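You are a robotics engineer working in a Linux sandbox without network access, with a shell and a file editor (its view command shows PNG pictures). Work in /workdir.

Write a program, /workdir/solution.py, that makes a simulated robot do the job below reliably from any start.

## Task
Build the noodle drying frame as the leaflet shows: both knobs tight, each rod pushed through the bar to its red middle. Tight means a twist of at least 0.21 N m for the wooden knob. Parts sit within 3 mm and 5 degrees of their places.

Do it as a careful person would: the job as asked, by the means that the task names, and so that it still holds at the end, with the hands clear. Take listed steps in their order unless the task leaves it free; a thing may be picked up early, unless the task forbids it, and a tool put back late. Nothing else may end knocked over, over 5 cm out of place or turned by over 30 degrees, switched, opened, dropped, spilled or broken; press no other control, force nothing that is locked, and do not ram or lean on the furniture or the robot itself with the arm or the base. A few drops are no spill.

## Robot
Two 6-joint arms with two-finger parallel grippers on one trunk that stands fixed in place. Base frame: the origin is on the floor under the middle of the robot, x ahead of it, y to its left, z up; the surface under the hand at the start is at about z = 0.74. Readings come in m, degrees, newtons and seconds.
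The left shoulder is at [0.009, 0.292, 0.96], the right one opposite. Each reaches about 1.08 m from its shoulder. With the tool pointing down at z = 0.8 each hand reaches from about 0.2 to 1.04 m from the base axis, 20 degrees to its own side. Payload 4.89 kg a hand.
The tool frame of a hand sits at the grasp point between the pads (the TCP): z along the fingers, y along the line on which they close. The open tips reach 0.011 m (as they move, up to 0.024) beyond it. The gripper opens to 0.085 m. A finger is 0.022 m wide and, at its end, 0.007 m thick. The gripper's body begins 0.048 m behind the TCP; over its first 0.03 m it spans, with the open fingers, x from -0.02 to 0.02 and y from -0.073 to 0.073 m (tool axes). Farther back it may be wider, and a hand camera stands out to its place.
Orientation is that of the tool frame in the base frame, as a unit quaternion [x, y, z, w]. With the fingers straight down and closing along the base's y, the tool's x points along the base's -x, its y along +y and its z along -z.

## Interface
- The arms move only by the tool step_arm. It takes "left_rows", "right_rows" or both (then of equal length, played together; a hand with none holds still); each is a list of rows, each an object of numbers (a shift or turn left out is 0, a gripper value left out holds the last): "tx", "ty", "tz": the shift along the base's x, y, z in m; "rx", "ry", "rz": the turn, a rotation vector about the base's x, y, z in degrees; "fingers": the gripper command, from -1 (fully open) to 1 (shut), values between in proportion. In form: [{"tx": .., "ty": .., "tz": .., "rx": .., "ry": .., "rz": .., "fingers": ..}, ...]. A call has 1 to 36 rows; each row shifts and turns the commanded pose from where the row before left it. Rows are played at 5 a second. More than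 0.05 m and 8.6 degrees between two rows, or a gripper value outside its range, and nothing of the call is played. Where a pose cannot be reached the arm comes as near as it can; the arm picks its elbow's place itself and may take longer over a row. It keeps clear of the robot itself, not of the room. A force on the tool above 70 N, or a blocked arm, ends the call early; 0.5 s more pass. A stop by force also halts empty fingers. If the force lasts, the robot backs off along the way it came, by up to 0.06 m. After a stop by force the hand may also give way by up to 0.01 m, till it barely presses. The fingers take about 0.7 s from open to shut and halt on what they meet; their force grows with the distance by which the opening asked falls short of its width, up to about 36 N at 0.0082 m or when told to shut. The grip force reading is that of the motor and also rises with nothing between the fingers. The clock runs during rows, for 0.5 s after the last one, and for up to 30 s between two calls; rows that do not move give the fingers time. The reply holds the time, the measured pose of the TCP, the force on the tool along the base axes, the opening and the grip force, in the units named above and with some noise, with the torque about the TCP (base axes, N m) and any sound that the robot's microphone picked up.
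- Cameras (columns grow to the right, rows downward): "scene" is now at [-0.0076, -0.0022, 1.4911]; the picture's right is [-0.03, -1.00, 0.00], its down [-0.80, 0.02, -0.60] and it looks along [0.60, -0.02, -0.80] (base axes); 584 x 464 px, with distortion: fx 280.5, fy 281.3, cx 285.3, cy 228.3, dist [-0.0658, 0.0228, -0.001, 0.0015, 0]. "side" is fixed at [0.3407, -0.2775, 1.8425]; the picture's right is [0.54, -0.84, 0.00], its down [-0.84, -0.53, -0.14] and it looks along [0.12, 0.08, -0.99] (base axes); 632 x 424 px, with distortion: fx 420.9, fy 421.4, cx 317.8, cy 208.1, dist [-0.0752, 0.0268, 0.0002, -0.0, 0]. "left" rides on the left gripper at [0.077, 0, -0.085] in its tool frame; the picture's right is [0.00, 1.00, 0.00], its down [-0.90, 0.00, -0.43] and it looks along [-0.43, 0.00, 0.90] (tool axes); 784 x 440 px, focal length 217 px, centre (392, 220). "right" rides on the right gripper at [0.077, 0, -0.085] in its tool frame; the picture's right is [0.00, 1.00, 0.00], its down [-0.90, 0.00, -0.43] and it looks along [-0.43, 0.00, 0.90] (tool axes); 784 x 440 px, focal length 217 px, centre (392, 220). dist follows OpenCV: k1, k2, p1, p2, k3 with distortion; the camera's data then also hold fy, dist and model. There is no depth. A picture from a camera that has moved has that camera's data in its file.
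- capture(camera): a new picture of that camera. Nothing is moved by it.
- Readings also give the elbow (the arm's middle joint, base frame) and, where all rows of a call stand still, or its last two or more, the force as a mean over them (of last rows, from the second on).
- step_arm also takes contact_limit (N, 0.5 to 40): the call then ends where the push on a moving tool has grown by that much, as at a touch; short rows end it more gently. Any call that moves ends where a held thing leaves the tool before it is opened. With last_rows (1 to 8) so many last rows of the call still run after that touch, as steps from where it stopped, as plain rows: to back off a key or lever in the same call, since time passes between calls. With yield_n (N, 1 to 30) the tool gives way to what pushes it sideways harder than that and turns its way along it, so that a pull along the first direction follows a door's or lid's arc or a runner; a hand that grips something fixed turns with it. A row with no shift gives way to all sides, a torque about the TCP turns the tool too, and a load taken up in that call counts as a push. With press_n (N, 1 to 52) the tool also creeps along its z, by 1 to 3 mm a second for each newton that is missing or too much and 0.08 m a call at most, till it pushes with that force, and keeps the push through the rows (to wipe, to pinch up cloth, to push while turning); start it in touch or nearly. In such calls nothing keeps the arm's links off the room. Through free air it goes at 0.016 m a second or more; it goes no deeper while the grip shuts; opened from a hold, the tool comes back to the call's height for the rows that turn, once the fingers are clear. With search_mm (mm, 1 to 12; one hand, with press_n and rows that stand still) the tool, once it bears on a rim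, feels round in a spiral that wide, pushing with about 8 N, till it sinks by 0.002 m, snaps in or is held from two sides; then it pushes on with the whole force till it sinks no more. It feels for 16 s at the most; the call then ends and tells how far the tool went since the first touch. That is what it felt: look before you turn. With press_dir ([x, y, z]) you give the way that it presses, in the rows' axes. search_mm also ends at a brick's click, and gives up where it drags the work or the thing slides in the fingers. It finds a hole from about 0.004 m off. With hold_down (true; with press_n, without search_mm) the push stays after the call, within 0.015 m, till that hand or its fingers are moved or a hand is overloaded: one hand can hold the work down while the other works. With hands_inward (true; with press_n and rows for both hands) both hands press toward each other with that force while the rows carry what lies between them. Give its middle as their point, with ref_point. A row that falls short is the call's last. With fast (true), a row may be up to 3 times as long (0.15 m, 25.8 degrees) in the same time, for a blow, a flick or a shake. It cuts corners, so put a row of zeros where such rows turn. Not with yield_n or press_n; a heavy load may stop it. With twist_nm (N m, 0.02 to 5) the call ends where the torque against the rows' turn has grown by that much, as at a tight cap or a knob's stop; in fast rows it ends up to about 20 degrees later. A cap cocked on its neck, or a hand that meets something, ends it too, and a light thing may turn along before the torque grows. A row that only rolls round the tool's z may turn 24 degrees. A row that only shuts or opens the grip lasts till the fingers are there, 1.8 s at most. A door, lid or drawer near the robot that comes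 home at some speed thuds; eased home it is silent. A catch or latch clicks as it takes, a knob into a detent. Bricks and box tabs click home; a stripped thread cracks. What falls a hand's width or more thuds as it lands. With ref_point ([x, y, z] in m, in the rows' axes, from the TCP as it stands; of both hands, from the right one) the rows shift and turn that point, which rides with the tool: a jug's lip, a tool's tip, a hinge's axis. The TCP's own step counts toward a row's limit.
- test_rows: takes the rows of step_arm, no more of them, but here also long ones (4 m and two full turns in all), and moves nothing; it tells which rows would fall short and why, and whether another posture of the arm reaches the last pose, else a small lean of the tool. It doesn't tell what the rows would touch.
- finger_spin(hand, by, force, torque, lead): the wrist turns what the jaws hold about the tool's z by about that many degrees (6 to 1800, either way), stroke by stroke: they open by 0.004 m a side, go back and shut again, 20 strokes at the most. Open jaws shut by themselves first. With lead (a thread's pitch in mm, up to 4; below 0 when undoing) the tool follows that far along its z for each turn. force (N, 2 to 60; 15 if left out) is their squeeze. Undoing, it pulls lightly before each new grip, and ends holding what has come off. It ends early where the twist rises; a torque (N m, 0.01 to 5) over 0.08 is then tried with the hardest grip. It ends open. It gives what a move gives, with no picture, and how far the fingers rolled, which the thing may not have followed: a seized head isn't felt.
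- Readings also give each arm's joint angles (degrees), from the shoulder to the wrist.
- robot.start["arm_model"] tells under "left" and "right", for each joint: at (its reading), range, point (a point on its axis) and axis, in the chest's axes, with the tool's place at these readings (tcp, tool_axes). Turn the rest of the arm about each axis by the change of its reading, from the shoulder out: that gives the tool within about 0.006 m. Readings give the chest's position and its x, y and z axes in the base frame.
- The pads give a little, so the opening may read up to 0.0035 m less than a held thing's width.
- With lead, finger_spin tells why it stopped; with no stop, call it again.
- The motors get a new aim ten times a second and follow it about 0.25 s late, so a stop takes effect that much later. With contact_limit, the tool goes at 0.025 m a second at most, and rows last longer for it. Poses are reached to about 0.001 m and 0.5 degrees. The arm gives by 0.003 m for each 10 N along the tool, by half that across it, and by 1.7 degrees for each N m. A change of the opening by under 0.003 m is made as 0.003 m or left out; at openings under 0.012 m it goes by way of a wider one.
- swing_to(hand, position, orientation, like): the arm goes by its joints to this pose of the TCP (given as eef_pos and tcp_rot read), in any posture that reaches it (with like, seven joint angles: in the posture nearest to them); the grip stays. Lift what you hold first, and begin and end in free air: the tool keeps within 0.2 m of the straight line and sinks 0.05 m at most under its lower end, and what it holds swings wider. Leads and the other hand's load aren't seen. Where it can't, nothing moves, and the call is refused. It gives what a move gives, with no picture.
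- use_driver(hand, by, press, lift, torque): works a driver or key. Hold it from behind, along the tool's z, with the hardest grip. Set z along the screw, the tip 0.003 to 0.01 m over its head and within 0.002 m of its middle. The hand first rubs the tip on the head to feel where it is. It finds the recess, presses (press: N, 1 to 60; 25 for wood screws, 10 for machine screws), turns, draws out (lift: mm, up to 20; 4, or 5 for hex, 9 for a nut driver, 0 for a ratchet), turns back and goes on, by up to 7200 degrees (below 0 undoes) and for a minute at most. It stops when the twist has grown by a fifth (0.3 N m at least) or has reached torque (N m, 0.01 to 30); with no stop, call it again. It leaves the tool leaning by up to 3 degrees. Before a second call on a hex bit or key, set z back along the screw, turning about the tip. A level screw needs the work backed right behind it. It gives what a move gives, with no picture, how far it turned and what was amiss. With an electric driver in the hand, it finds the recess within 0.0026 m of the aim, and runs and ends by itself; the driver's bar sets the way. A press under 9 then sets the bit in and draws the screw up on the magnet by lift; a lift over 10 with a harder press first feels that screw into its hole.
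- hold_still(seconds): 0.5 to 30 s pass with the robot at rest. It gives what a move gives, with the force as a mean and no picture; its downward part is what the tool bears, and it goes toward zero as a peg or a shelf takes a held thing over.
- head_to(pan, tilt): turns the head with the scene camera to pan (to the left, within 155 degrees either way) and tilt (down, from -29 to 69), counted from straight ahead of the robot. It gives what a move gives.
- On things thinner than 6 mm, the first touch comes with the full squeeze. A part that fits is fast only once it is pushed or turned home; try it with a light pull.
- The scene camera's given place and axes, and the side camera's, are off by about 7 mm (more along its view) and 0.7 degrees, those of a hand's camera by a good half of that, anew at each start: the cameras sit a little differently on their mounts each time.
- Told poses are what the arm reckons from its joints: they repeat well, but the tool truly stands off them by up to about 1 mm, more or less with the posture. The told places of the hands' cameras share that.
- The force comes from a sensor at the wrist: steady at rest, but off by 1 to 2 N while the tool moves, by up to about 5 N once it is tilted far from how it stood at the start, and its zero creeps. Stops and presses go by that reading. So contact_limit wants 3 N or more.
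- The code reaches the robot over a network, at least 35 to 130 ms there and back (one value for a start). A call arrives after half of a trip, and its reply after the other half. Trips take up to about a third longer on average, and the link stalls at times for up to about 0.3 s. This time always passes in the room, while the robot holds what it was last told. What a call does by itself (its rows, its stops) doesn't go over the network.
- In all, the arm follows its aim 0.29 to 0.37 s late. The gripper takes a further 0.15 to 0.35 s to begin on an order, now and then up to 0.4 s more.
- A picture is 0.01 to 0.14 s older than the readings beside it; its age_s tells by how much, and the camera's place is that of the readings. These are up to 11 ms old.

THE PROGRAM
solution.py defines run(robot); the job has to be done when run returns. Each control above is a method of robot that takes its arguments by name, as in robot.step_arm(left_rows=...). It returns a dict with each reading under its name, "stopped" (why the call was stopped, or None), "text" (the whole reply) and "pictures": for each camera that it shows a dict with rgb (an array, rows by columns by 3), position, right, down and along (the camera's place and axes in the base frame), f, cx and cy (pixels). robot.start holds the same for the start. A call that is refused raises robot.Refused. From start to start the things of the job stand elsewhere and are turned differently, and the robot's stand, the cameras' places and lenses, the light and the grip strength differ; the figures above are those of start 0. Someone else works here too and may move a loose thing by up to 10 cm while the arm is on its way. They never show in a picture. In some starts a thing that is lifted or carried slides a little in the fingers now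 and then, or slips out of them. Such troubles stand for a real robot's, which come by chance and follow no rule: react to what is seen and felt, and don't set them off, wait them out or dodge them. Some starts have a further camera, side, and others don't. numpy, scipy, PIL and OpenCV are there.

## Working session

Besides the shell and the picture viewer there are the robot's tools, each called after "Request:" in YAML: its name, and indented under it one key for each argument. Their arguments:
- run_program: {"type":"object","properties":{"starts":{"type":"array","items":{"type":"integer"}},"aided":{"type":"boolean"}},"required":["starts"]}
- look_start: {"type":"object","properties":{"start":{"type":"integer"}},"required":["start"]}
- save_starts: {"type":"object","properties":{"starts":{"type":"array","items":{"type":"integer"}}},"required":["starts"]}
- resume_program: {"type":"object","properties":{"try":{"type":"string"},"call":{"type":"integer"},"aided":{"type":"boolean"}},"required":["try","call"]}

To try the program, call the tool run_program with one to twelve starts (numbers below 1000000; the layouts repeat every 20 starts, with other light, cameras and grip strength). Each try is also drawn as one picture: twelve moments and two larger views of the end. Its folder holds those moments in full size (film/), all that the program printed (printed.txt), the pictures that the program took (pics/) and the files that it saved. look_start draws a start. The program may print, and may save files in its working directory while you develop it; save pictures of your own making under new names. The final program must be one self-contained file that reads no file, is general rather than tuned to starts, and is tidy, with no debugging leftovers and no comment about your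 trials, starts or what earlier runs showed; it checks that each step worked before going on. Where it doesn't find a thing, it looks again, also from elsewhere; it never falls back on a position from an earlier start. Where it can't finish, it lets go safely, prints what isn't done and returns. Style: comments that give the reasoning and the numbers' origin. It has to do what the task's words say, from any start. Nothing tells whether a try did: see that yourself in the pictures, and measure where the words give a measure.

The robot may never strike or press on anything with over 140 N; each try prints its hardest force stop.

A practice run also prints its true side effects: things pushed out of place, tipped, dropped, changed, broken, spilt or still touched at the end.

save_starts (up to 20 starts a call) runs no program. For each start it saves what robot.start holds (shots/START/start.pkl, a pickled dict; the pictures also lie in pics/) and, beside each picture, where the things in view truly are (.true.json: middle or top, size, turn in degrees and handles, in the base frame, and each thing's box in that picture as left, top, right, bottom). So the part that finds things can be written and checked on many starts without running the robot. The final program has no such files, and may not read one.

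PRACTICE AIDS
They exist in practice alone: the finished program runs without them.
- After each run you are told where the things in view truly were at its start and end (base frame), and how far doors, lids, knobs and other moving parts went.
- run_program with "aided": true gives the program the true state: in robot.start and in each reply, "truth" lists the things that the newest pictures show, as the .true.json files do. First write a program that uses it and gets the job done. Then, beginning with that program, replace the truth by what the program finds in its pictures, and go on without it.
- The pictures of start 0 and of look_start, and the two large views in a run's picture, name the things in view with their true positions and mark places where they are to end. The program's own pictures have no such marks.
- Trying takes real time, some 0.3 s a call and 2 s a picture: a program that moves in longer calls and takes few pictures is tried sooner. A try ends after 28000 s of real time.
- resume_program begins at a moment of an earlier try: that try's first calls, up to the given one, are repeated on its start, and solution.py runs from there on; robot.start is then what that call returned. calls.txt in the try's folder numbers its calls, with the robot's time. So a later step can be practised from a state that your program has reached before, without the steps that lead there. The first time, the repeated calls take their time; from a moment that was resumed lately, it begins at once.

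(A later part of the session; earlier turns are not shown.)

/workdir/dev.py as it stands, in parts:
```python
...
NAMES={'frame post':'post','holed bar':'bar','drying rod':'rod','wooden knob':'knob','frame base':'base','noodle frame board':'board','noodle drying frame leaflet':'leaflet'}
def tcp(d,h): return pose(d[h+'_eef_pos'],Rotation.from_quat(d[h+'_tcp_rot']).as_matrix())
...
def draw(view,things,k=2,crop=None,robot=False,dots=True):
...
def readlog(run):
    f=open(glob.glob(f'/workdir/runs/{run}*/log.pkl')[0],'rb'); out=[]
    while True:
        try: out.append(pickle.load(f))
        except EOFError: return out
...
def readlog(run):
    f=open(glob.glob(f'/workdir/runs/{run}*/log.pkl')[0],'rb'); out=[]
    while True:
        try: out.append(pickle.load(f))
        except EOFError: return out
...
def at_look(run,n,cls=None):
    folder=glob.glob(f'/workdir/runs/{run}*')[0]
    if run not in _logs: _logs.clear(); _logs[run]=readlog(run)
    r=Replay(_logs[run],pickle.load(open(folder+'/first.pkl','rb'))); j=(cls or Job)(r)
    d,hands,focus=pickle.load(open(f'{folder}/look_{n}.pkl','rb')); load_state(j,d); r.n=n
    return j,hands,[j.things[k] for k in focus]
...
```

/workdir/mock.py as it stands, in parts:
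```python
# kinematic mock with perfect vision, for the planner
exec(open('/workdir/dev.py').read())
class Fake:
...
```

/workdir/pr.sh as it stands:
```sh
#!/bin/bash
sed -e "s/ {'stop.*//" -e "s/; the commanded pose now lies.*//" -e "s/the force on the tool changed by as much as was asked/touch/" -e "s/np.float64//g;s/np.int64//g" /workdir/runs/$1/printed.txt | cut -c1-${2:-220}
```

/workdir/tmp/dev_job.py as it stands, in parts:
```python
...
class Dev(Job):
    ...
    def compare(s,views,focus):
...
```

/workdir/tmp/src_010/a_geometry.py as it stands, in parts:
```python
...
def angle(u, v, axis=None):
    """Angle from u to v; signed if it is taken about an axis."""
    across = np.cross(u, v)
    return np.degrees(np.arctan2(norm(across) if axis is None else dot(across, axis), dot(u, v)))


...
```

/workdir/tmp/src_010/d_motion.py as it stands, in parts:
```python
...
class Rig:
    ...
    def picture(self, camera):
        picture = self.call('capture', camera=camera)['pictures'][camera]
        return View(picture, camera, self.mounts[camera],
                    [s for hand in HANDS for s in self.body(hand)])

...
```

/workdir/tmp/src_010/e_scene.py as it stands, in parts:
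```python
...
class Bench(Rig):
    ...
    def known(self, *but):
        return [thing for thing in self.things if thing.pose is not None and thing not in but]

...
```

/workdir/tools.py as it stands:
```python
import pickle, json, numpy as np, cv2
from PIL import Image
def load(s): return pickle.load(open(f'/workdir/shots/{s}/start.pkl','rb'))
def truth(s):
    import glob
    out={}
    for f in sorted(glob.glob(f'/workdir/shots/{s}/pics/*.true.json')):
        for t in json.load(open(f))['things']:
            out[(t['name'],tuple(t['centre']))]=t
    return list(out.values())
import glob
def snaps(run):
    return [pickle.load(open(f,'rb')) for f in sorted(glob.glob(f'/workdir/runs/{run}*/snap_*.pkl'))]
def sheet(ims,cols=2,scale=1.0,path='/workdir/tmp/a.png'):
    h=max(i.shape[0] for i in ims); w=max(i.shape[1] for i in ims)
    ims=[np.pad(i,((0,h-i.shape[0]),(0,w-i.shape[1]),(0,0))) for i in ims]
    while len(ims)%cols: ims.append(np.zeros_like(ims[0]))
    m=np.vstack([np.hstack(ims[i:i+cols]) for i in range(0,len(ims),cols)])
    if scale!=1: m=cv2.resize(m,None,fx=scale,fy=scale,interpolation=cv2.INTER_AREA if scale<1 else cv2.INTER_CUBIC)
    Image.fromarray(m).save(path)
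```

```bash
cd /workdir && cat > tmp/q.py <<'E'
exec(open('/workdir/dev.py').read())
L=readlog('010_start105')
for name,k,r in L[70:78]:
    print(r['n'],name,{a:(len(b) if 'rows' in a else b) for a,b in k.items()}); print('   ',r['text'].replace('\n',' | ')[:1500])
E
python3 tmp/q.py | cut -c1-1600; ./pr.sh 010_start105 150 | sed -n 25,50p
```

```text
70 capture {'camera': 'left'}
    taken
71 capture {'camera': 'right'}
    taken
72 step_arm {'left_rows': 1}
    t: 149.9 | left_eef_pos: [0.4391, 0.2398, 0.8971] | left_tcp_rot: [-0.001, 0.904, 0.001, 0.427] | left_contact_force: [1.2, 0.8, -0.9] | left_mean force: [1.3, 0.63, -0.81] | left_wrist_torque: [-0.05, 0.02, -0.02] | left_gripper_width: 0.0444 | left_grip_force: 0.1 | left_joint angles: [12.7, 17.8, 0.0, 157.4, 225.1, 100.0, 8.3] | left_elbow: [0.185, 0.3849, 1.3651] | right_eef_pos: [0.5098, 0.187, 0.8486] | right_tcp_rot: [0.848, -0.336, -0.381, -0.149] | right_contact_force: [1.0, -2.1, -1.2] | right_mean force: [1.07, -2.19, -1.4] | right_wrist_torque: [0.27, 0.16, -0.07] | right_gripper_width: 0.0852 | right_grip_force: 0.0 | right_joint angles: [29.5, 47.9, 0.0, 73.4, 102.6, 44.6, -115.1] | right_elbow: [0.331, -0.2579, 1.2449] | left joints allow a turn about the tool's z of: [180.0, -160.0] | chest position: [-0.0, 0.0001, 0.9603] | chest axes: [[1.0, 0.0, 0.0], [0.0, 1.0, 0.0], [0.0, 0.0, 1.0]] | head pan, tilt: [12.8, 54.5]
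73 step_arm {'left_rows': 7}
    t: 151.4 | left_eef_pos: [0.4168, 0.24, 0.9153] | left_tcp_rot: [-0.001, 0.904, 0.001, 0.427] | left_contact_force: [1.3, 1.1, -0.9] | left_wrist_torque: [-0.05, 0.0, -0.06] | left_gripper_width: 0.0444 | left_grip_force: 0.1 | left_joint angles: [14.0, 10.2, 0.0, 159.7, 219.7, 100.9, 9.1] | left_elbow: [0.1309, 0.395, 1.3781] | left hand out of reach, approached as far as the arm can: row 4 (row 4: the arm would meet the robot's body; short by 0.009 m and 0.0 degrees) | right_eef_pos: [0.5097, 0.187, 0.8486] | right_tcp_rot: [0.848, -0.336, -0.381, -0.149] | right_contact_force: [1.3, -2.1, -1.6] | right_wrist_torque: [0.28, 0.22, -0.05] | right_gripper_width: 0.0852 | right_grip_force: 0.1 | right_joint angles: [29.5, 47.9, 0.0, 73.4, 102.6, 44.6, -115.1] | right_elbow: [0.331, -0.2579, 1.2449] | left joints allow a turn about the tool's z of: [180.0, -160.0] | chest position: [-0.0, 0.0001, 0.9603] | chest axes: [[1.0, 0.0001, 0.0], [-0.0001, 1.0, 0.0], [0.0, 0.0, 1.0]] | head pan, tilt: [12.8, 54.5]
74 step_arm {'left_rows': 17}
    t: 152.9 | left_eef_pos: [0.4135, 0.2363, 0.9152] | left_tcp_rot: [0.004, 0.906, 0.003, 0.423] | left_contact_force: [1.1, 1.7, -0.6] | left_wrist_torque: [-0.13, 0.03, -0.11] | left_gripper_width: 0.0444 | left_grip_force: 0.0 | left_joint angles: [15.0, 9.2, 0.0, 159.5, 217.8, 101.5, 9.2] | left_elbow: [0.1239, 0.396, 1.38] | left hand out of reach, approached as far as the arm can: row 1 (row 1: the arm would meet the robot's body; short by 0.008 m and 1.0 degrees) | right_eef_pos: [0.5098, 0.1869, 0.8486] | right_tcp_rot: [0.848, -0.336, -0.381, -0.149] | right_contact_force: [1.9, -2.4, -1.8] | right_wrist_torque: [0.32, 0.28, -0.03] | right_gripper_width: 0.0852 | right_grip_force: 0.0 | right_joint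 angles: [29.5, 47.9, 0.0, 73.4, 102.6, 44.6, -115.1] | right_elbow: [0.331, -0.2579, 1.2449] | left joints allow a turn about the tool's z of: [180.0, 0.0] | chest position: [-0.0, 0.0001, 0.9603] | chest axes: [[1.0, 0.0, 0.0], [0.0, 1.0, 0.0], [0.0, 0.0, 1.0]] | head pan, tilt: [12.8, 54.5]
75 step_arm {'left_rows': 18}
    t: 157.8 | left_eef_pos: [0.3832, 0.1732, 1.1001] | left_tcp_rot: [0.382, 0.918, -0.046, 0.1] | left_contact_force: [1.1, -0.7, -0.4] | left_wrist_torque: [0.1, 0.14, -0.02] | left_gripper_width: 0.0444 | left_grip_force: 0.0 | left_joint angles: [13.6, -22.2, 0.0, 117.4, 105.8, 82.9, -30.9] | left_elbow: [-0.0983, 0.4509, 1.3529] | right_eef_pos: [0.5098, 0.1869, 0.8486] | right_tcp_rot: [0.848, -0.336, -0.381, -0.149] | right_contact_force: [1.5, -2.1, -1.6] | right_wrist_torque: [0.28, 0.25, -0.03] | right_gripper_width: 0.0852 | right_grip_force: 0.1 | right_joint angles: [29.5, 47.9, 0.0, 73.4, 102.6, 44.6, -115.1] | right_elbow: [0.331, -0.2579, 1.2449] | left joints allow a turn about the tool's z of: [140.0, -200.0] | chest position: [-0.0, 0.0001, 0.9603] | chest axes: [[1.0, 0.0, 0.0], [0.0, 1.0, 0.0], [0.0, 0.0, 1.0]] | head pan, tilt: [12.8, 54.5]
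76 step_arm {'left_rows': 1}
    t: 159.3 | left_eef_pos: [0.3832, 0.1732, 1.1] | left_tcp_rot: [0.381, 0.918, -0.046, 0.101] | left_contact_force: [0.7, -0.5, -0.4] | left_mean force: [0.92, -0.72, -0.44] | left_wrist_torque: [0.08, 0.09, -0.01] | left_gripper_width: 0.0852 | left_grip_force: 0.0 | left_joint angles: [13.6, -22.2, 0.0, 117.5, 105.8, 83.0, -30.8] | left_elbow: [-0.0983, 0.4509, 1.3529] | right_eef_pos: [0.5098, 0.187, 0.8486] | right_tcp_rot: [0.848, -0.336, -0.381, -0.149] | right_contact_force: [1.4, -2.3, -1.5] | right_mean force: [1.51, -2.26, -1.55] | right_wrist_torque: [0.3, 0.22, -0.05] | right_gripper_width: 0.0852 | right_grip_force: 0.1 | right_joint angles: [29.5, 47.9, 0.0, 73.4, 102.6, 44.6, -115.1] | right_elbow: [0.331, -0.2579, 1.2449] | left joints allow a turn about the tool's z of: [140.0, -200.0] | chest position: [-0.0, 0.0001, 0.9603] | chest axes: [[1.0, 0.0, 0.0], [0.0, 1.0, 0.0], [0.0, 0.0, 1.0]] | head pan, tilt: [12.8, 54.5]
77 step_arm {'right_rows': 26}
    t: 165.3 | left_eef_pos: [0.3832, 0.1733, 1.1] | left_tcp_rot: [0.381, 0.918, -0.046, 0.101] | left_contact_force: [0.5, -0.3, -0.2] | left_wrist_torque: [0.05, 0.04, 0.01] | left_gripper_width: 0.0852 | left_grip_force: 0.1 | left_joint angles: [13.6, -22.2, 0.0, 117.5, 105.8, 83.0, -30.8] | left_elbow: [-0.0983, 0.4509, 1.3529] | right_eef_pos: [0.3849, 0.0213, 1.1] | right_tcp_rot: [-0.317, 0.941, 0.083, 0.09] | right_contact_force: [0.3, -1.2, -0.6] | right_wrist_torque: [0.17, 0.03, 0.04] | right_gripper_width: 0.0852 | right_grip_force: 0.1 | right_joint angles: [36.8, -1.6, 0.0, 102.2, 113.4, 84.2, 0.2] | right_elbow: [0.0471, -0.421, 1.3849] | right joints allow a turn about the tool's z of: [170.0, -170.0] | chest position: [-0.0, 0.0001, 0.9603] | chest axes: [[1.0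, 0.0, 0.0], [0.0, 1.0, 0.0], [0.0, 0.0, 1.0]] | head pan, tilt: [12.8, 54.5]
    #46 look lr post m0.95 n188 err [-0.2  0.4  0.2] tilt 0/0.2 misfit 0.7 0.7 0.5 moved 0.2 0.2
#49 t=113 cpu=24 === post at +140 mm
  #49 pick post left w32+24 hold [-17.   0.  14.] pick z[-0.64 -0.   -0.77] place z[ 0.77  0.   -0.64] at [0.454 0.24  0.883]
    #51 look l post m0.98 n112 err [-0.9 -0.3 -0.4] tilt 90/90.0  moved 0.3 0.1
    #57 look l post(held) m0.87 n84 err [-1.2 -0.2 -0.8] tilt 90/90.5 misfit -63.1 296.1 90.7 moved 0.3 0.4
    #60 look lr post(held) m0.92 n153 err [0.2 0.2 0. ] tilt 1/0.2 misfit 50.8 1.4 0.2 moved 0.8 0.2
    #63 look lr post(held) m0.88 n165 err [-0.   0.2 -0.4] tilt 1/0.5 misfit 25.5 1.5 0.3 moved 0.6 0.1
    #66 look lr post(held) m0.90 n165 err [-0.   0.6  0.3] tilt 0/0.4 misfit 25.3 0.9 0.3 moved 0.2 0.1
      #69 step_arm stopped: stopped in row 9 (left hand): touch
    #69 look lr post(held) m0.95 n137 err [ 0.   0.1 -0.3] tilt 0/0.2 misfit 0.8 0.3 0.1 moved 0.2 0.3
      #73 step_arm stopped: None {'left hand out of reach, approached as far as the arm can': "row 4 (row 4: the arm would meet the robot's body; shor
the left arm did not get there: no reach
#73 t=151 --- take stock
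      #74 step_arm stopped: None {'left hand out of reach, approached as far as the arm can': "row 1 (row 1: the arm would meet the robot's body; shor
the left arm did not get there: no reach
#74 t=153 --- take stock
    #77 base m0.71 n358 err [ 0.6 -0.4 -0.9] tilt 0/0.2
    #77 look lr post m0.91 n370 err [ 0.4 -0.1 -0.3] tilt 0/0.2 misfit 0.3 0.6 0.7 moved 0.0 0.1
    #77 look lr post m0.93 n309 err [-0.   0.1 -1.2] tilt 0/0.1 misfit -0.2 0.5 0.1 moved 0.1 0.0
#81 t=173 cpu=30 === bar
  #81 pick bar right w30+24 hold [ 0. 16. -3.] pick z[ 0.04 -0.17 -0.98] place z[ 0.   -0.17 -0.98] at [0.455 0.1   0.983]
    #82 look r bar m1.00 n124 err [0.5 0.3 0.5] tilt 0/90.1  moved 0.9 0.1
    #88 look r bar(held) m1.00 n57 err [0.1 0.1 0.2] tilt 0/90.0 misfit -160.6 131.8 3.0 moved 0.2 0.5
    #92 look lr bar(held) m0.91 n264 err [ 0.1  1.2 -0.4] tilt 1/89.9 misfit 65.0 0.3 0.1 moved 0.8 0.3
    #95 look lr bar(held) m0.86 n284 err [-0.1  1.  -0.5] tilt 1/89.9 misfit 40.8 0.5 0.1 moved 0.4 0.0
      #98 step_arm stopped: stopped in row 13 (right hand): touch
```

```bash
cd /workdir && ./pr.sh 010_start111 150 | grep -B22 -A26 "rod sticks"; ./pr.sh 010_start102 150 | sed -n 16,62p;  ./pr.sh 010_start3 150 | grep -B4 -A2 "gone"
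```

```text
      #321 step_arm stopped: stopped in row 12 (right hand): touch
      forces [0.  1.  1.3 1.5 1.  0.9]
    #325 look lr rod(held) m0.97 n112 err [ 0.3 -0.3 -0.4] tilt 90/90.3 misfit -0.1 0.7 0.2 moved 0.3 0.2
    #329 look lr rod m0.97 n157 err [ 0.2  0.4 -0.3] tilt 90/90.1 misfit -0.1 1.5 0.4 moved 1.0 0.3
#331 t=986 cpu=59 === rod at -20 mm
  #331 pick rod right w10+13 hold [-16.   0. -56.] pick z[ 0.34 -0.   -0.94] place z[ 0.35  0.   -0.94] at [0.505 0.03  0.983]
    #333 look r rod m1.00 n104 err [ 0.   0.4 -1. ] tilt 90/90.0  moved 0.1 0.1
    #339 look r rod(held) m0.96 n88 err [-0.4  0.3 -0.4] tilt 90/90.0 misfit -43.5 342.7 0.2 moved 0.2 0.3
    #341 look lr rod(held) m0.97 n181 err [-0.3 -0.2 -0.6] tilt 90/89.9 misfit 157.4 0.7 0.2 moved 0.3 0.1
    #344 look lr rod(held) m0.97 n183 err [ 0.3 -0.1 -0.3] tilt 90/89.9 misfit 132.9 0.6 0.2 moved 0.4 0.0
      #354 step_arm stopped: stopped in row 6 (right hand): touch
      #357 step_arm stopped: stopped in row 4 (right hand): touch
      #360 step_arm stopped: stopped in row 5 (right hand): touch
      #363 step_arm stopped: stopped in row 3 (right hand): touch
      #366 step_arm stopped: stopped in row 3 (right hand): touch
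      #369 step_arm stopped: stopped in row 4 (right hand): touch
      #372 step_arm stopped: stopped in row 3 (right hand): touch
      #375 step_arm stopped: stopped in row 4 (right hand): touch
      #378 step_arm stopped: stopped in row 4 (right hand): touch
      #381 step_arm stopped: stopped in row 3 (right hand): touch
      #384 step_arm stopped: stopped in row 3 (right hand): touch
      forces [0.  0.7 1.8 0.3 1.6 1.5 1.1 1.7 1.9 1.6 1.7 1.8 1.2 0.8 1.2]
the rod sticks
#386 t=1071 --- take stock
    #391 base m0.91 n351 err [ 0.5  0.4 -0.7] tilt 0/0.1
    #391 look lr post m0.98 n154 err [ 0.2  0.4 -0.6] tilt 0/0.2 misfit 0.2 0.4 0.3 moved 0.0 0.0
    #391 look lr post m1.00 n192 err [ 1.3  0.4 -0.6] tilt 0/0.0 misfit -0.0 1.1 0.5 moved 0.1 0.0
    #391 look lr bar m0.95 n290 err [ 0.4  0.3 -0.8] tilt 0/89.9 misfit -0.3 1.0 0.4 moved 0.1 0.0
    #391 look lr knob m0.91 n85 err [ 0.3  0.2 -0. ] tilt 0/0.1 misfit 0.1 0.6 0.0 moved 0.1 0.0
    #391 look lr knob m0.98 n71 err [0.5 0.2 0.2] tilt 0/0.2 misfit 0.3 0.9 0.1 moved 0.2 0.0
    #391 look lr rod m0.87 n107 err [ 0.4  0.3 -0.3] tilt 90/90.1 misfit 0.1 0.8 0.3 moved 0.2 0.0
    #391 look lr rod m0.89 n66 err [ 0.2  0.3 -0.1] tilt 90/90.3 misfit 0.2 0.6 0.3 moved 0.2 0.2
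    #391 look lr rod m0.92 n87 err [ 0.6  0.3 -0.2] tilt 90/90.0 misfit -0.2 0.9 0.3 moved 0.2 0.1
#394 t=1096 cpu=65 === rod at -20 mm
    #396 base m0.95 n169 err [ 0.5  0.4 -0.7] tilt 0/0.1
    #400 look lr rod(held) m0.98 n182 err [ 0.4  0.3 -0. ] tilt 89/90.6 misfit 158.0 2.7 0.8 moved 0.3 0.5
    #403 look lr rod(held) m0.98 n183 err [-0.1 -0.  -0.6] tilt 90/89.6 misfit 133.5 1.2 0.4 moved 0.2 0.0
    #406 look lr rod(held) m0.97 n180 err [-0.1  0.5 -0.5] tilt 90/89.7 misfit 133.5 1.1 0.2 moved 0.3 0.1
    #409 look lr rod(held) m0.96 n181 err [-0.3 -0.2 -0.7] tilt 90/90.2 misfit 132.6 1.3 0.4 moved 0.1 0.0
    #412 look lr rod(held) m0.98 n182 err [-0.3  0.2 -1.1] tilt 90/89.7 misfit 132.7 1.0 0.4 moved 0.1 0.1
      forces [0.  0.7 0.6 1.4 1.9 0.5]
    #425 look lr rod(held) m0.93 n121 err [ 0.2 -0.2 -1. ] tilt 90/90.2 misfit -0.7 1.5 0.6 moved 0.4 0.2
    #429 look lr rod m0.91 n151 err [ 0.   0.6 -0.1] tilt 90/90.0 misfit -0.6 1.0 0.2 moved 0.3 0.2
#431 t=1142 cpu=68 === rod at -60 mm
  #431 pick rod right w10+13 hold [-16.   0. -56.] pick z[ 0.34 -0.   -0.94] place z[ 0.35  0.   -0.94] at [ 0.505 -0.01   0.983]
    #433 look r rod m1.00 n104 err [-0.2  0.5 -0.9] tilt 90/90.0  moved 0.3 0.1
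    #439 look r rod(held) m0.97 n90 err [-0.7  0.1 -0.9] tilt 90/89.9 misfit -44.0 337.1 0.1 moved 0.5 0.2
    #441 look lr rod(held) m0.96 n183 err [ 0.2 -0.3 -0.7] tilt 90/90.1 misfit 157.2 0.9 0.3 moved 0.6 0.1
    #444 look lr rod(held) m0.96 n184 err [ 0.   0.4 -0.7] tilt 90/89.6 misfit 133.3 0.9 0.3 moved 0.3 0.1
#22 t=52 cpu=19 === post at -140 mm
    #27 seek knob False m0.60 n144 
    #29 seek knob False m0.69 n150 
    #31 seek knob True m0.95 n60 err [ 1.5 -0.5  0.1] tilt 0/0.0
  #31 pick post left w32+24 hold [-12.   0.  22.] pick z[-0.87  0.02 -0.5 ] place z[ 0.5  -0.   -0.87] at [ 0.504 -0.191  0.884]
    #32 look l post m0.95 n101 err [-0.1 -0.3 -1.4] tilt 90/90.1  moved 0.7 0.2
    #38 look l post(held) m0.95 n76 err [-0.  -0.4 -2.5] tilt 90/90.4 misfit -63.8 468.9 90.5 moved 0.4 0.3
    #41 look lr post(held) m0.89 n152 err [-0.5  0.2  0. ] tilt 0/0.2 misfit 50.2 3.1 0.4 moved 1.9 0.3
    #44 look lr post(held) m0.91 n164 err [ 0.  -0.4 -0.2] tilt 0/0.1 misfit 25.0 0.4 0.4 moved 0.7 0.4
      #47 step_arm stopped: stopped in row 9 (left hand): touch
    #47 look lr post(held) m0.95 n135 err [ 0.2 -0.5  0.7] tilt 0/0.4 misfit 0.9 0.8 0.3 moved 0.4 0.1
    #51 look lr post m0.91 n215 err [-0.5 -0.7  0.4] tilt 0/0.3 misfit 0.6 1.2 0.7 moved 0.5 0.6
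#54 t=129 cpu=24 === post at +140 mm
  #54 pick post left w32+24 hold [-16.   0.   9.] pick z[-0.5   0.   -0.86] place z[ 0.87 -0.   -0.5 ] at [0.505 0.09  0.883]
    #56 look l post m0.93 n129 err [ 0.3 -0.4 -1.3] tilt 90/90.3  moved 0.4 0.1
    #62 look l post(held) m0.88 n85 err [ 0.3 -0.  -1.4] tilt 90/90.3 misfit -63.4 294.6 90.3 moved 0.4 0.2
    #65 look lr post(held) m0.92 n178 err [ 0.2 -0.5 -0.2] tilt 1/0.6 misfit 45.4 2.4 0.5 moved 4.6 0.4
    #68 look lr post(held) m0.88 n177 err [-0.2 -0.9  0.7] tilt 0/0.2 misfit 25.3 0.8 0.3 moved 0.4 0.1
      #71 step_arm stopped: stopped in row 9 (left hand): touch
    #71 look lr post(held) m0.93 n162 err [-0.2 -0.6  0.3] tilt 0/0.4 misfit 0.9 0.7 0.3 moved 0.5 0.1
    #75 look lr post m0.93 n221 err [ 0.3 -1.2  0.1] tilt 0/0.2 misfit 0.6 0.9 0.6 moved 0.9 0.7
    gone [('post', (0.14), (134))]
the post is not where it was
#77 t=173 --- take stock
    #80 base m0.77 n398 err [-0.4 -0.8 -0.3] tilt 0/0.1
    #80 look lr post m0.94 n348 err [-0.6 -1.  -0.7] tilt 0/0.1 misfit -0.7 0.7 0.6 moved 0.0 0.0
    #80 look lr post m0.93 n360 err [ 0.5 -1.  -0.4] tilt 0/0.0 misfit 0.0 0.7 0.2 moved 0.0 0.1
#84 t=193 cpu=33 === bar
  #84 pick bar left w30+24 hold [ 0. 16. -0.] pick z[ 0.02  0.   -1.  ] place z[ 0. -0. -1.] at [ 0.505 -0.051  0.983]
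    #85 look l bar m1.00 n156 err [ 0.2 -1.  -0.3] tilt 0/90.0  moved 1.0 0.1
    #91 look l bar(held) m0.98 n66 err [ 0.1 -0.5 -0.5] tilt 0/89.9 misfit -161.7 212.8 9.5 moved 0.3 0.2
    #94 look lr bar(held) m0.80 n207 err [ 0.3 -0.7  0.1] tilt 1/90.0 misfit 66.2 3.0 0.6 moved 0.4 0.5
    #97 look lr bar(held) m0.90 n239 err [ 0.6 -0.6 -0.3] tilt 1/90.0 misfit 40.8 1.9 0.5 moved 0.5 0.4
    #100 look lr bar(held) m0.91 n239 err [ 0.6 -0.6  0.2] tilt 0/89.9 misfit 41.4 2.0 0.5 moved 0.1 0.1
    #103 look lr bar(held) m0.92 n239 err [ 0.6 -0.4 -0.4] tilt 0/89.9 misfit 40.7 0.8 0.2 moved 0.1 0.1
      #106 step_arm stopped: stopped in row 13 (left hand): touch
    #106 look lr bar(held) m0.93 n362 err [-0.3 -0.7  0. ] tilt 1/90.0 misfit 0.2 0.9 0.4 moved 0.1 0.2
    #110 look lr bar m0.90 n469 err [-0.1 -0.9 -0.4] tilt 0/90.0 misfit -0.2 1.9 0.6 moved 0.5 0.7
#113 t=238 cpu=38 === knob at -140 mm
    #118 seek knob True m0.95 n139 err [ 0.6 -0.  -0.2] tilt 0/0.0
  #118 pick knob left w31+24 hold [ 4. -4. 20.] pick z[-0.24  0.24 -0.94] place z[ 0.31  0.15 -0.94] at [ 0.503 -0.191  1.013]
    #119 look l knob m0.95 n60 err [-0.1 -0.4 -0.3] tilt 0/0.1  moved 0.8 0.1
    #125 look l knob(held) m0.86 n50 err [ 0.8 -0.4 -1.2] tilt 3/1.6 misfit -193.9 163.6 1.6 moved 3.6 1.6
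the knob cannot be fitted as it is held
#126 t=267 --- take stock
    #127 base m0.83 n318 err [-0.1 -0.5 -0.3] tilt 0/0.1
    #127 look lr post m0.97 n175 err [-0.9 -0.8  0.3] tilt 0/0.1 misfit 0.3 0.5 0.2 moved 0.0 0.0
    #83 look l post m0.93 n110 err [ 0.3  0.6 -0.4] tilt 90/90.0  moved 0.2 0.0
    #89 look l post(held) m0.88 n84 err [-0.3  0.6 -0.6] tilt 90/90.1 misfit -63.1 294.9 90.3 moved 0.5 0.3
    #92 look lr post(held) m0.82 n152 err [ 1.2 -0.2  0.1] tilt 0/0.2 misfit 49.6 0.8 0.3 moved 0.7 0.1
    #95 look lr post(held) m0.89 n163 err [ 0.6 -0.2 -0. ] tilt 0/0.1 misfit 25.5 1.0 0.3 moved 0.3 0.1
    gone [('knob', (0.28), (129))]
    #98 look lr post(held) m0.85 n164 err [1.2 0.3 0.3] tilt 1/0.4 misfit 24.8 0.9 0.5 moved 0.2 0.1
      #101 step_arm stopped: stopped in row 9 (left hand): touch
    #101 look lr post(held) m0.95 n136 err [1.3 0.  0.4] tilt 0/0.1 misfit 0.9 0.5 0.1 moved 0.4 0.1
    gone [('knob', (0.27), (130))]
    #105 look lr post m0.91 n192 err [ 0.1  0.1 -0. ] tilt 0/0.1 misfit 0.5 0.7 0.2 moved 0.4 0.1
    gone [('knob', (0.29), (132))]
#108 t=233 cpu=30 === bar
    #113 seek knob True m0.81 n142 err [ 1.  -2.8  2. ] tilt 0/46.6
--
    #237 look lr rod(held) m0.91 n172 err [ 0.7  0.3 -0.2] tilt 90/89.8 misfit 132.8 0.5 0.0 moved 0.3 0.0
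      forces [0.  0.4 0.5 0.4 0.8 0.7]
    #250 look lr rod(held) m0.92 n106 err [ 0.5  0.  -0.5] tilt 90/89.9 misfit -0.1 0.4 0.1 moved 0.2 0.1
    #254 look lr rod m0.88 n154 err [ 0.1 -0.  -1.1] tilt 90/90.2 misfit 0.2 1.8 0.6 moved 0.7 0.4
    gone [('knob', (0.28), (86))]
the knob is not where it was
#256 t=845 --- take stock
--
  #302 pick rod right w10+13 hold [-16.   0. -56.] pick z[ 0.34  0.   -0.94] place z[ 0.35 -0.   -0.94] at [0.456 0.071 0.983]
    #304 look r rod m1.00 n104 err [-0.5  0.2 -0.4] tilt 90/90.2  moved 0.4 0.3
    #310 look r rod(held) m0.92 n93 err [-0.8 -0.2 -0.7] tilt 90/90.2 misfit -43.0 347.2 0.3 moved 0.5 0.1
    #312 look lr rod(held) m0.94 n182 err [ 0.1 -0.1 -0.8] tilt 90/89.7 misfit 157.7 2.1 0.2 moved 0.9 0.1
    gone [('knob', (0.29), (67))]
the knob is not where it was
#314 t=952 --- take stock
```

```bash
cd /workdir && sed -i "s#runs/{run}\*#runs/{run}#g" dev.py && cat tools.py | head -30 && cat > tmp/show.py <<'E'
exec(open('/workdir/dev.py').read())
run=sys.argv[1]; ims=[]
for n in map(int,sys.argv[2:]):
    j,hands,focus=at_look(run,n); V=[j.picture(h) for h in hands]; g=j.compare(V,focus)
    print(n,[(t.kind,round(float(t.match),2),int(t.shown)) for t in j.known(j.leaflet) if t.shown>5])
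    ims+=[draw(v,j.known(j.leaflet),k=1.5 if 0 else 1,robot=True) for v in V]
import pickle; pickle.dump(ims,open('tmp/ims.pkl','wb'))
rows=[np.hstack(ims[i:i+2]+[0*ims[0]]*(2-len(ims[i:i+2]))) for i in range(0,len(ims),2)]
cv2.imwrite('tmp/a.png',np.vstack(rows)[...,::-1])
E
python3 tmp/show.py 010_start102 75 && cp tmp/a.png tmp/b.png && python3 tmp/show.py 010_start3 254 312
```

```text
import pickle, json, numpy as np, cv2
from PIL import Image
def load(s): return pickle.load(open(f'/workdir/shots/{s}/start.pkl','rb'))
def truth(s):
    import glob
    out={}
    for f in sorted(glob.glob(f'/workdir/shots/{s}/pics/*.true.json')):
        for t in json.load(open(f))['things']:
            out[(t['name'],tuple(t['centre']))]=t
    return list(out.values())
import glob
def snaps(run):
    return [pickle.load(open(f,'rb')) for f in sorted(glob.glob(f'/workdir/runs/{run}*/snap_*.pkl'))]
def sheet(ims,cols=2,scale=1.0,path='/workdir/tmp/a.png'):
    h=max(i.shape[0] for i in ims); w=max(i.shape[1] for i in ims)
    ims=[np.pad(i,((0,h-i.shape[0]),(0,w-i.shape[1]),(0,0))) for i in ims]
    while len(ims)%cols: ims.append(np.zeros_like(ims[0]))
    m=np.vstack([np.hstack(ims[i:i+cols]) for i in range(0,len(ims),cols)])
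    if scale!=1: m=cv2.resize(m,None,fx=scale,fy=scale,interpolation=cv2.INTER_AREA if scale<1 else cv2.INTER_CUBIC)
    Image.fromarray(m).save(path)
75 [('base', 1.0, 291), ('board', 0.89, 136), ('bar', 0.98, 356), ('post', 0.14, 134), ('post', 0.93, 221), ('rod', 0.91, 37), ('rod', 0.69, 37), ('rod', 0.75, 12), ('rod', 0.82, 23), ('knob', 0.98, 48), ('knob', 0.69, 58)]
254 [('base', 0.99, 335), ('board', 0.91, 300), ('bar', 0.95, 347), ('post', 0.98, 100), ('post', 0.79, 132), ('rod', 0.88, 154), ('rod', 0.93, 148), ('rod', 0.84, 132), ('rod', 0.7, 134), ('rod', 0.88, 132), ('rod', 0.81, 120), ('knob', 0.78, 108), ('knob', 0.28, 86)]
312 [('base', 0.98, 275), ('board', 0.88, 357), ('bar', 0.91, 153), ('post', 0.98, 75), ('post', 0.96, 111), ('rod', 0.89, 78), ('rod', 0.86, 84), ('rod', 0.8, 171), ('rod', 0.8, 171), ('rod', 0.94, 182), ('rod', 0.7, 169), ('knob', 0.59, 32), ('knob', 0.29, 67)]
```

View /workdir/tmp/b.png

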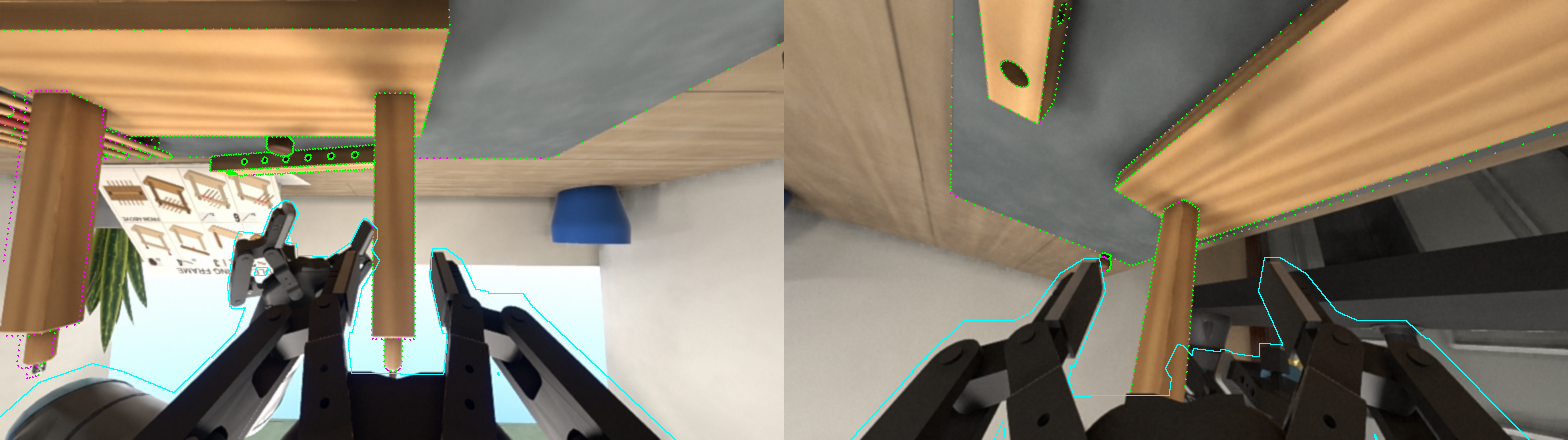

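View /workdir/tmp/a.png

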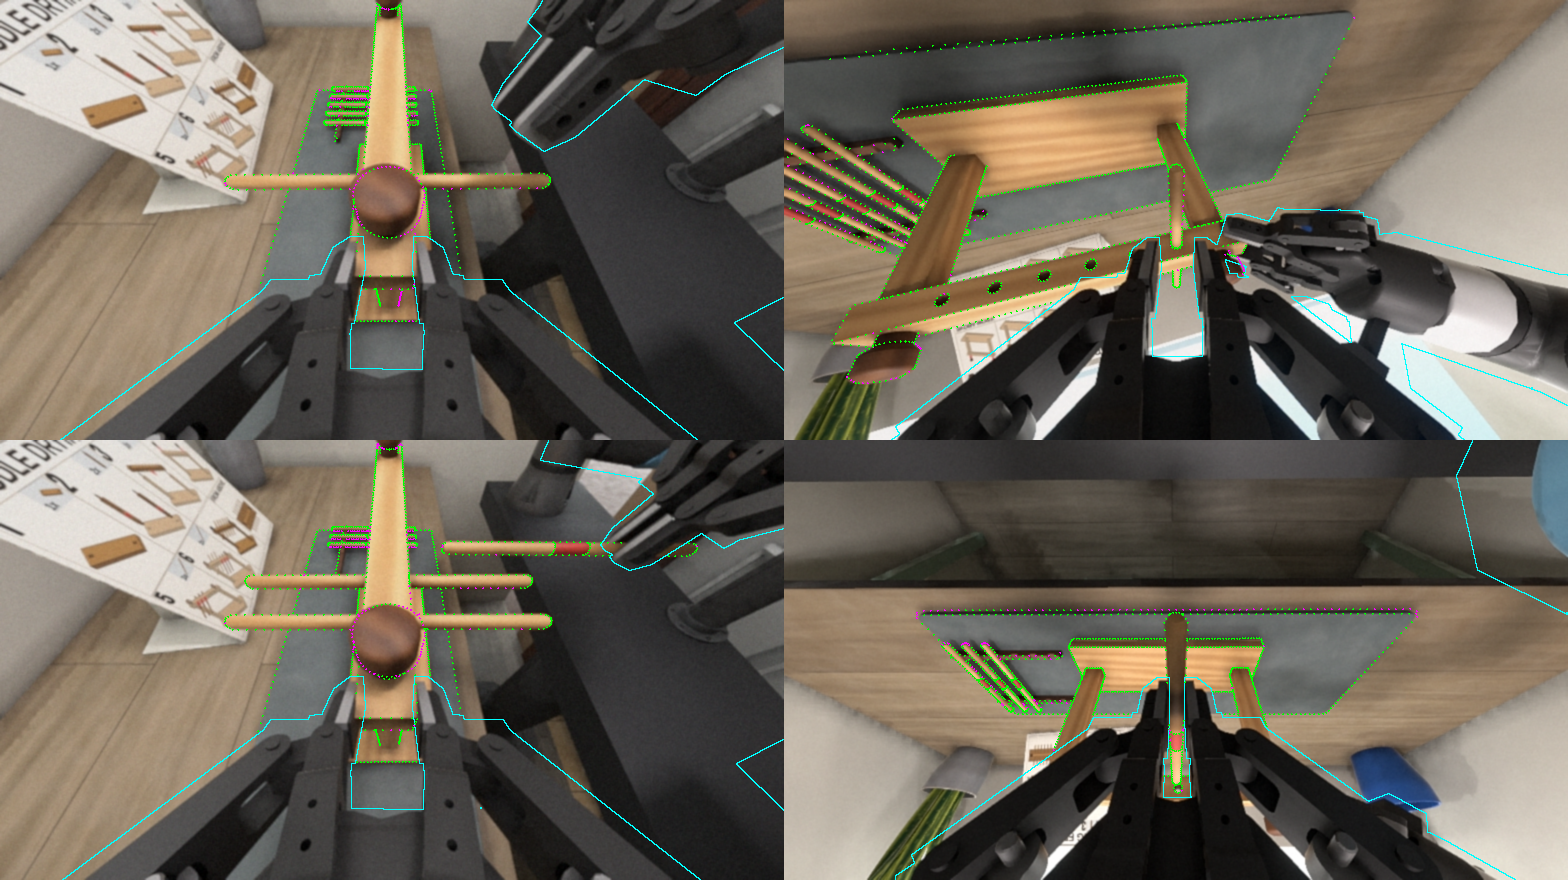

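```bash
cd /workdir && cat > tmp/q.py <<'E'
exec(open('/workdir/dev.py').read())
L=readlog('010_start111')
for name,k,r in L[346:392]:
    if name=='capture':
        print(r['n'],[ (x['centre'],x['yaw'],x['tilt']) for x in r['truth'] if NAMES[x['name']] in('bar',) or abs(x['centre'][1]-.03)<.005 and NAMES[x['name']]=='rod']); continue
    T=tcp(r,'right')
    print(r['n'],name[:4],(T[:3,3]*1e3).round(1),angle(T[:3,2],-Z).round(2),'F',r['right_contact_force'],'T',r['right_wrist_torque'],'L',r['left_contact_force'],'stop' if r['stopped'] else '',[ (x['centre'],x['yaw'],x['tilt']) for x in r.get('truth',[]) if NAMES[x['name']]=='rod' and abs(x['centre'][1]-.03)<.005])
E
python3 tmp/q.py | cut -c1-200
```

```text
346 [([0.505, 0.05, 0.984], -90.0, 0), ([0.372, 0.03, 0.983], -90.0, 90)]
347 hold [315.9  29.7 999.3] 20.15 F [-0.4, 0.6, 0.7] T [-0.03, 0.0, -0.01] L [2.5, 0.6, -0.3]  [([0.372, 0.03, 0.983], -90.0, 90)]
348 step [335.2  29.9 999.9] 20.04 F [0.5, 0.7, 0.3] T [-0.07, 0.11, -0.01] L [2.7, 0.5, 0.0]  [([0.392, 0.03, 0.984], -90.0, 90)]
349 hold [335.2  29.9 999.9] 20.04 F [0.1, 0.8, 0.3] T [-0.08, 0.07, -0.02] L [2.8, -0.1, 0.0]  [([0.392, 0.03, 0.984], -90.0, 90)]
350 step [355.   30.2 999.8] 20.04 F [0.1, -1.2, 1.1] T [0.09, 0.07, -0.07] L [2.4, 0.9, 0.4]  [([0.412, 0.03, 0.984], -90.0, 90)]
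351 hold [355.   30.2 999.8] 20.04 F [-0.1, -1.1, 1.3] T [0.09, 0.05, -0.06] L [2.3, 0.7, -0.2]  [([0.411, 0.03, 0.984], -90.0, 90)]
352 step [401.   29.3 999.5] 20.29 F [-0.5, 0.5, 0.9] T [0.12, 0.06, 0.1] L [3.0, 0.5, 0.0]  [([0.457, 0.029, 0.984], -90.0, 90)]
353 hold [401.   29.3 999.4] 20.29 F [-0.2, 0.5, 0.9] T [0.11, 0.03, 0.09] L [2.8, 0.6, 0.2]  [([0.457, 0.03, 0.984], -90.0, 90)]
354 step [414.6  28.9 999.7] 20.29 F [1.5, 2.0, 0.8] T [0.06, 0.13, 0.14] L [2.2, 0.6, -0.1] stop [([0.471, 0.029, 0.984], -89.0, 90)]
355 step [412.4  29.1 999.3] 20.29 F [1.5, 0.1, 0.3] T [0.21, 0.19, 0.15] L [2.6, 0.2, -0.5]  [([0.469, 0.029, 0.984], -90.0, 90)]
356 hold [412.4  29.1 999.3] 20.29 F [1.1, 0.2, 0.4] T [0.2, 0.18, 0.15] L [3.2, 0.2, 0.3]  [([0.469, 0.03, 0.984], -90.0, 90)]
357 step [416.1  29.2 999.9] 20.04 F [1.5, 0.5, 0.4] T [0.22, 0.19, 0.19] L [2.5, 0.6, 0.3] stop [([0.473, 0.03, 0.984], -90.0, 90)]
358 step [413.9  29.2 999.6] 20.04 F [0.8, 0.7, 0.9] T [0.15, 0.14, 0.14] L [3.4, 0.6, 0.0]  [([0.47, 0.03, 0.984], -90.0, 90)]
359 hold [413.8  29.2 999.6] 20.04 F [1.1, 0.8, 1.0] T [0.15, 0.18, 0.14] L [2.7, 0.9, 0.5]  [([0.47, 0.03, 0.984], -90.0, 90)]
360 step [ 422.9   29.2 1000. ] 20.04 F [1.4, 1.3, -0.6] T [0.16, 0.07, 0.17] L [2.3, 0.7, 0.6] stop [([0.479, 0.03, 0.984], -90.0, 90)]
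361 step [420.3  29.2 999.9] 20.04 F [1.1, 0.2, 1.1] T [0.18, 0.17, 0.14] L [3.0, 0.8, 0.1]  [([0.477, 0.03, 0.984], -90.0, 90)]
362 hold [420.2  29.2 999.9] 20.04 F [0.7, 0.6, 0.7] T [0.17, 0.17, 0.16] L [2.7, 0.8, 1.1]  [([0.477, 0.03, 0.984], -90.0, 90)]
363 step [422.7  29.3 999.8] 20.04 F [1.2, 0.8, 1.2] T [0.16, 0.16, 0.13] L [2.5, 0.7, 0.3] stop [([0.479, 0.03, 0.984], -90.0, 90)]
364 step [421.1  29.1 999.8] 20.04 F [1.4, 1.0, 1.4] T [0.1, 0.21, 0.11] L [2.6, 1.1, 0.1]  [([0.477, 0.03, 0.984], -90.0, 90)]
365 hold [421.   29.2 999.8] 20.04 F [1.1, 1.0, 1.4] T [0.12, 0.19, 0.11] L [2.9, 0.9, 0.1]  [([0.477, 0.03, 0.984], -90.0, 90)]
366 step [ 422.3   28.8 1000.2] 19.93 F [1.1, 1.1, 0.9] T [0.03, 0.14, 0.06] L [2.5, 2.0, -0.2] stop [([0.479, 0.03, 0.984], -89.0, 90)]
367 step [420.3  29.2 999.7] 20.17 F [1.2, 0.9, 0.1] T [0.12, 0.15, 0.11] L [2.8, 1.1, -0.2]  [([0.477, 0.03, 0.984], -90.0, 90)]
368 hold [420.3  29.2 999.7] 20.17 F [1.3, 1.0, 0.0] T [0.13, 0.16, 0.12] L [2.3, 1.3, 0.3]  [([0.477, 0.03, 0.984], -90.0, 90)]
369 step [426.   29.3 999.7] 20.17 F [2.1, 0.5, 0.7] T [0.2, 0.23, 0.15] L [1.9, 1.0, 0.9] stop [([0.482, 0.03, 0.984], -90.0, 90)]
370 step [423.4  29.3 999.8] 20.17 F [1.5, 0.0, 0.7] T [0.18, 0.21, 0.12] L [2.5, 0.7, 0.0]  [([0.48, 0.03, 0.984], -90.0, 90)]
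371 hold [423.4  29.3 999.8] 20.17 F [1.1, 0.0, 0.7] T [0.21, 0.18, 0.15] L [1.8, 1.9, 1.6]  [([0.48, 0.03, 0.984], -90.0, 90)]
372 step [424.8  29.2 999.8] 20.17 F [1.8, 1.3, 0.5] T [0.14, 0.21, 0.14] L [2.1, 0.7, 0.1] stop [([0.481, 0.03, 0.984], -90.0, 90)]
373 step [422.4  29.5 999.8] 20.17 F [1.5, 1.0, 1.1] T [0.04, 0.23, 0.03] L [2.4, 1.0, -0.3]  [([0.479, 0.03, 0.984], -90.0, 90)]
374 hold [422.4  29.5 999.8] 20.17 F [1.2, 1.1, 0.8] T [0.05, 0.22, 0.07] L [2.6, 0.7, 0.0]  [([0.479, 0.03, 0.984], -90.0, 90)]
375 step [428.1  29.2 999.8] 20.17 F [2.0, 1.2, 0.4] T [0.14, 0.21, 0.13] L [2.7, 1.1, -0.3] stop [([0.484, 0.03, 0.984], -90.0, 90)]
376 step [ 425.3   29.4 1000. ] 20.17 F [1.3, 0.4, 1.3] T [0.13, 0.25, 0.08] L [2.7, 1.0, 0.2]  [([0.482, 0.03, 0.984], -90.0, 90)]
377 hold [ 425.3   29.4 1000. ] 20.17 F [1.3, 0.2, 1.3] T [0.14, 0.23, 0.09] L [3.1, 0.2, -0.3]  [([0.482, 0.03, 0.984], -90.0, 90)]
378 step [432.1  29.3 999.9] 20.28 F [1.1, 0.9, -0.4] T [0.19, 0.03, 0.14] L [2.2, 0.3, -0.4] stop [([0.489, 0.03, 0.984], -90.0, 90)]
379 step [429.8  29.5 999.8] 20.15 F [1.2, 0.3, 1.0] T [0.16, 0.2, 0.11] L [2.2, 0.5, 0.5]  [([0.486, 0.03, 0.984], -90.0, 90)]
380 hold [429.8  29.5 999.8] 20.15 F [0.8, 0.3, 0.8] T [0.19, 0.2, 0.13] L [2.3, 1.4, 0.7]  [([0.486, 0.03, 0.984], -90.0, 90)]
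381 step [ 433.    29.4 1000. ] 20.15 F [0.9, 1.3, -0.4] T [0.14, 0.04, 0.11] L [0.7, 1.3, 0.0] stop [([0.489, 0.03, 0.984], -90.0, 90)]
382 step [430.3  29.3 999.8] 20.15 F [0.5, 0.6, 0.6] T [0.07, 0.13, 0.05] L [1.8, 1.4, -0.3]  [([0.487, 0.03, 0.984], -90.0, 90)]
383 hold [430.3  29.3 999.8] 20.15 F [0.3, 0.8, 0.5] T [0.07, 0.1, 0.07] L [2.2, 0.9, -0.6]  [([0.487, 0.03, 0.984], -90.0, 90)]
384 step [434.7  29.2 999.8] 20.15 F [0.5, -0.1, 0.3] T [0.19, 0.03, 0.08] L [1.7, 1.1, -0.1] stop [([0.491, 0.03, 0.984], -90.0, 90)]
385 step [ 432.3   29.3 1000.4] 19.93 F [1.4, 0.6, -1.2] T [0.12, 0.22, 0.05] L [1.6, 1.0, 0.2]  [([0.489, 0.03, 0.984], -90.0, 90)]
386 hold [ 432.3   29.6 1000. ] 20.15 F [0.5, 1.1, 0.1] T [0.1, 0.22, 0.12] L [1.8, 1.0, -0.2]  [([0.489, 0.03, 0.984], -90.0, 90)]
387 step [ 315.5   28.9 1000.3] 20.29 F [1.4, -0.3, 1.0] T [0.09, 0.25, 0.03] L [1.6, 1.4, -0.5]  [([0.372, 0.029, 0.984], -90.0, 90)]
388 step [ 315.5   28.9 1000.3] 20.29 F [1.3, -0.4, 1.1] T [0.1, 0.23, 0.04] L [1.8, 0.8, -0.4]  [([0.372, 0.029, 0.984], -90.0, 90)]
389 step [ 315.5   29.  1000.3] 20.29 F [1.4, -0.3, 1.1] T [0.08, 0.25, 0.04] L [3.0, 0.8, 0.1]  [([0.372, 0.029, 0.984], -90.0, 90)]
390 step [ 315.5   28.9 1000.3] 20.29 F [1.4, -0.6, 1.5] T [0.12, 0.27, 0.06] L [0.9, 1.2, -0.5]  [([0.372, 0.029, 0.984], -90.0, 90)]
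391 step [ 315.5   28.9 1000.3] 20.29 F [1.4, -0.4, 1.5] T [0.1, 0.26, 0.04] L [0.9, 1.3, -0.5]  [([0.372, 0.029, 0.984], -90.0, 90)]
```

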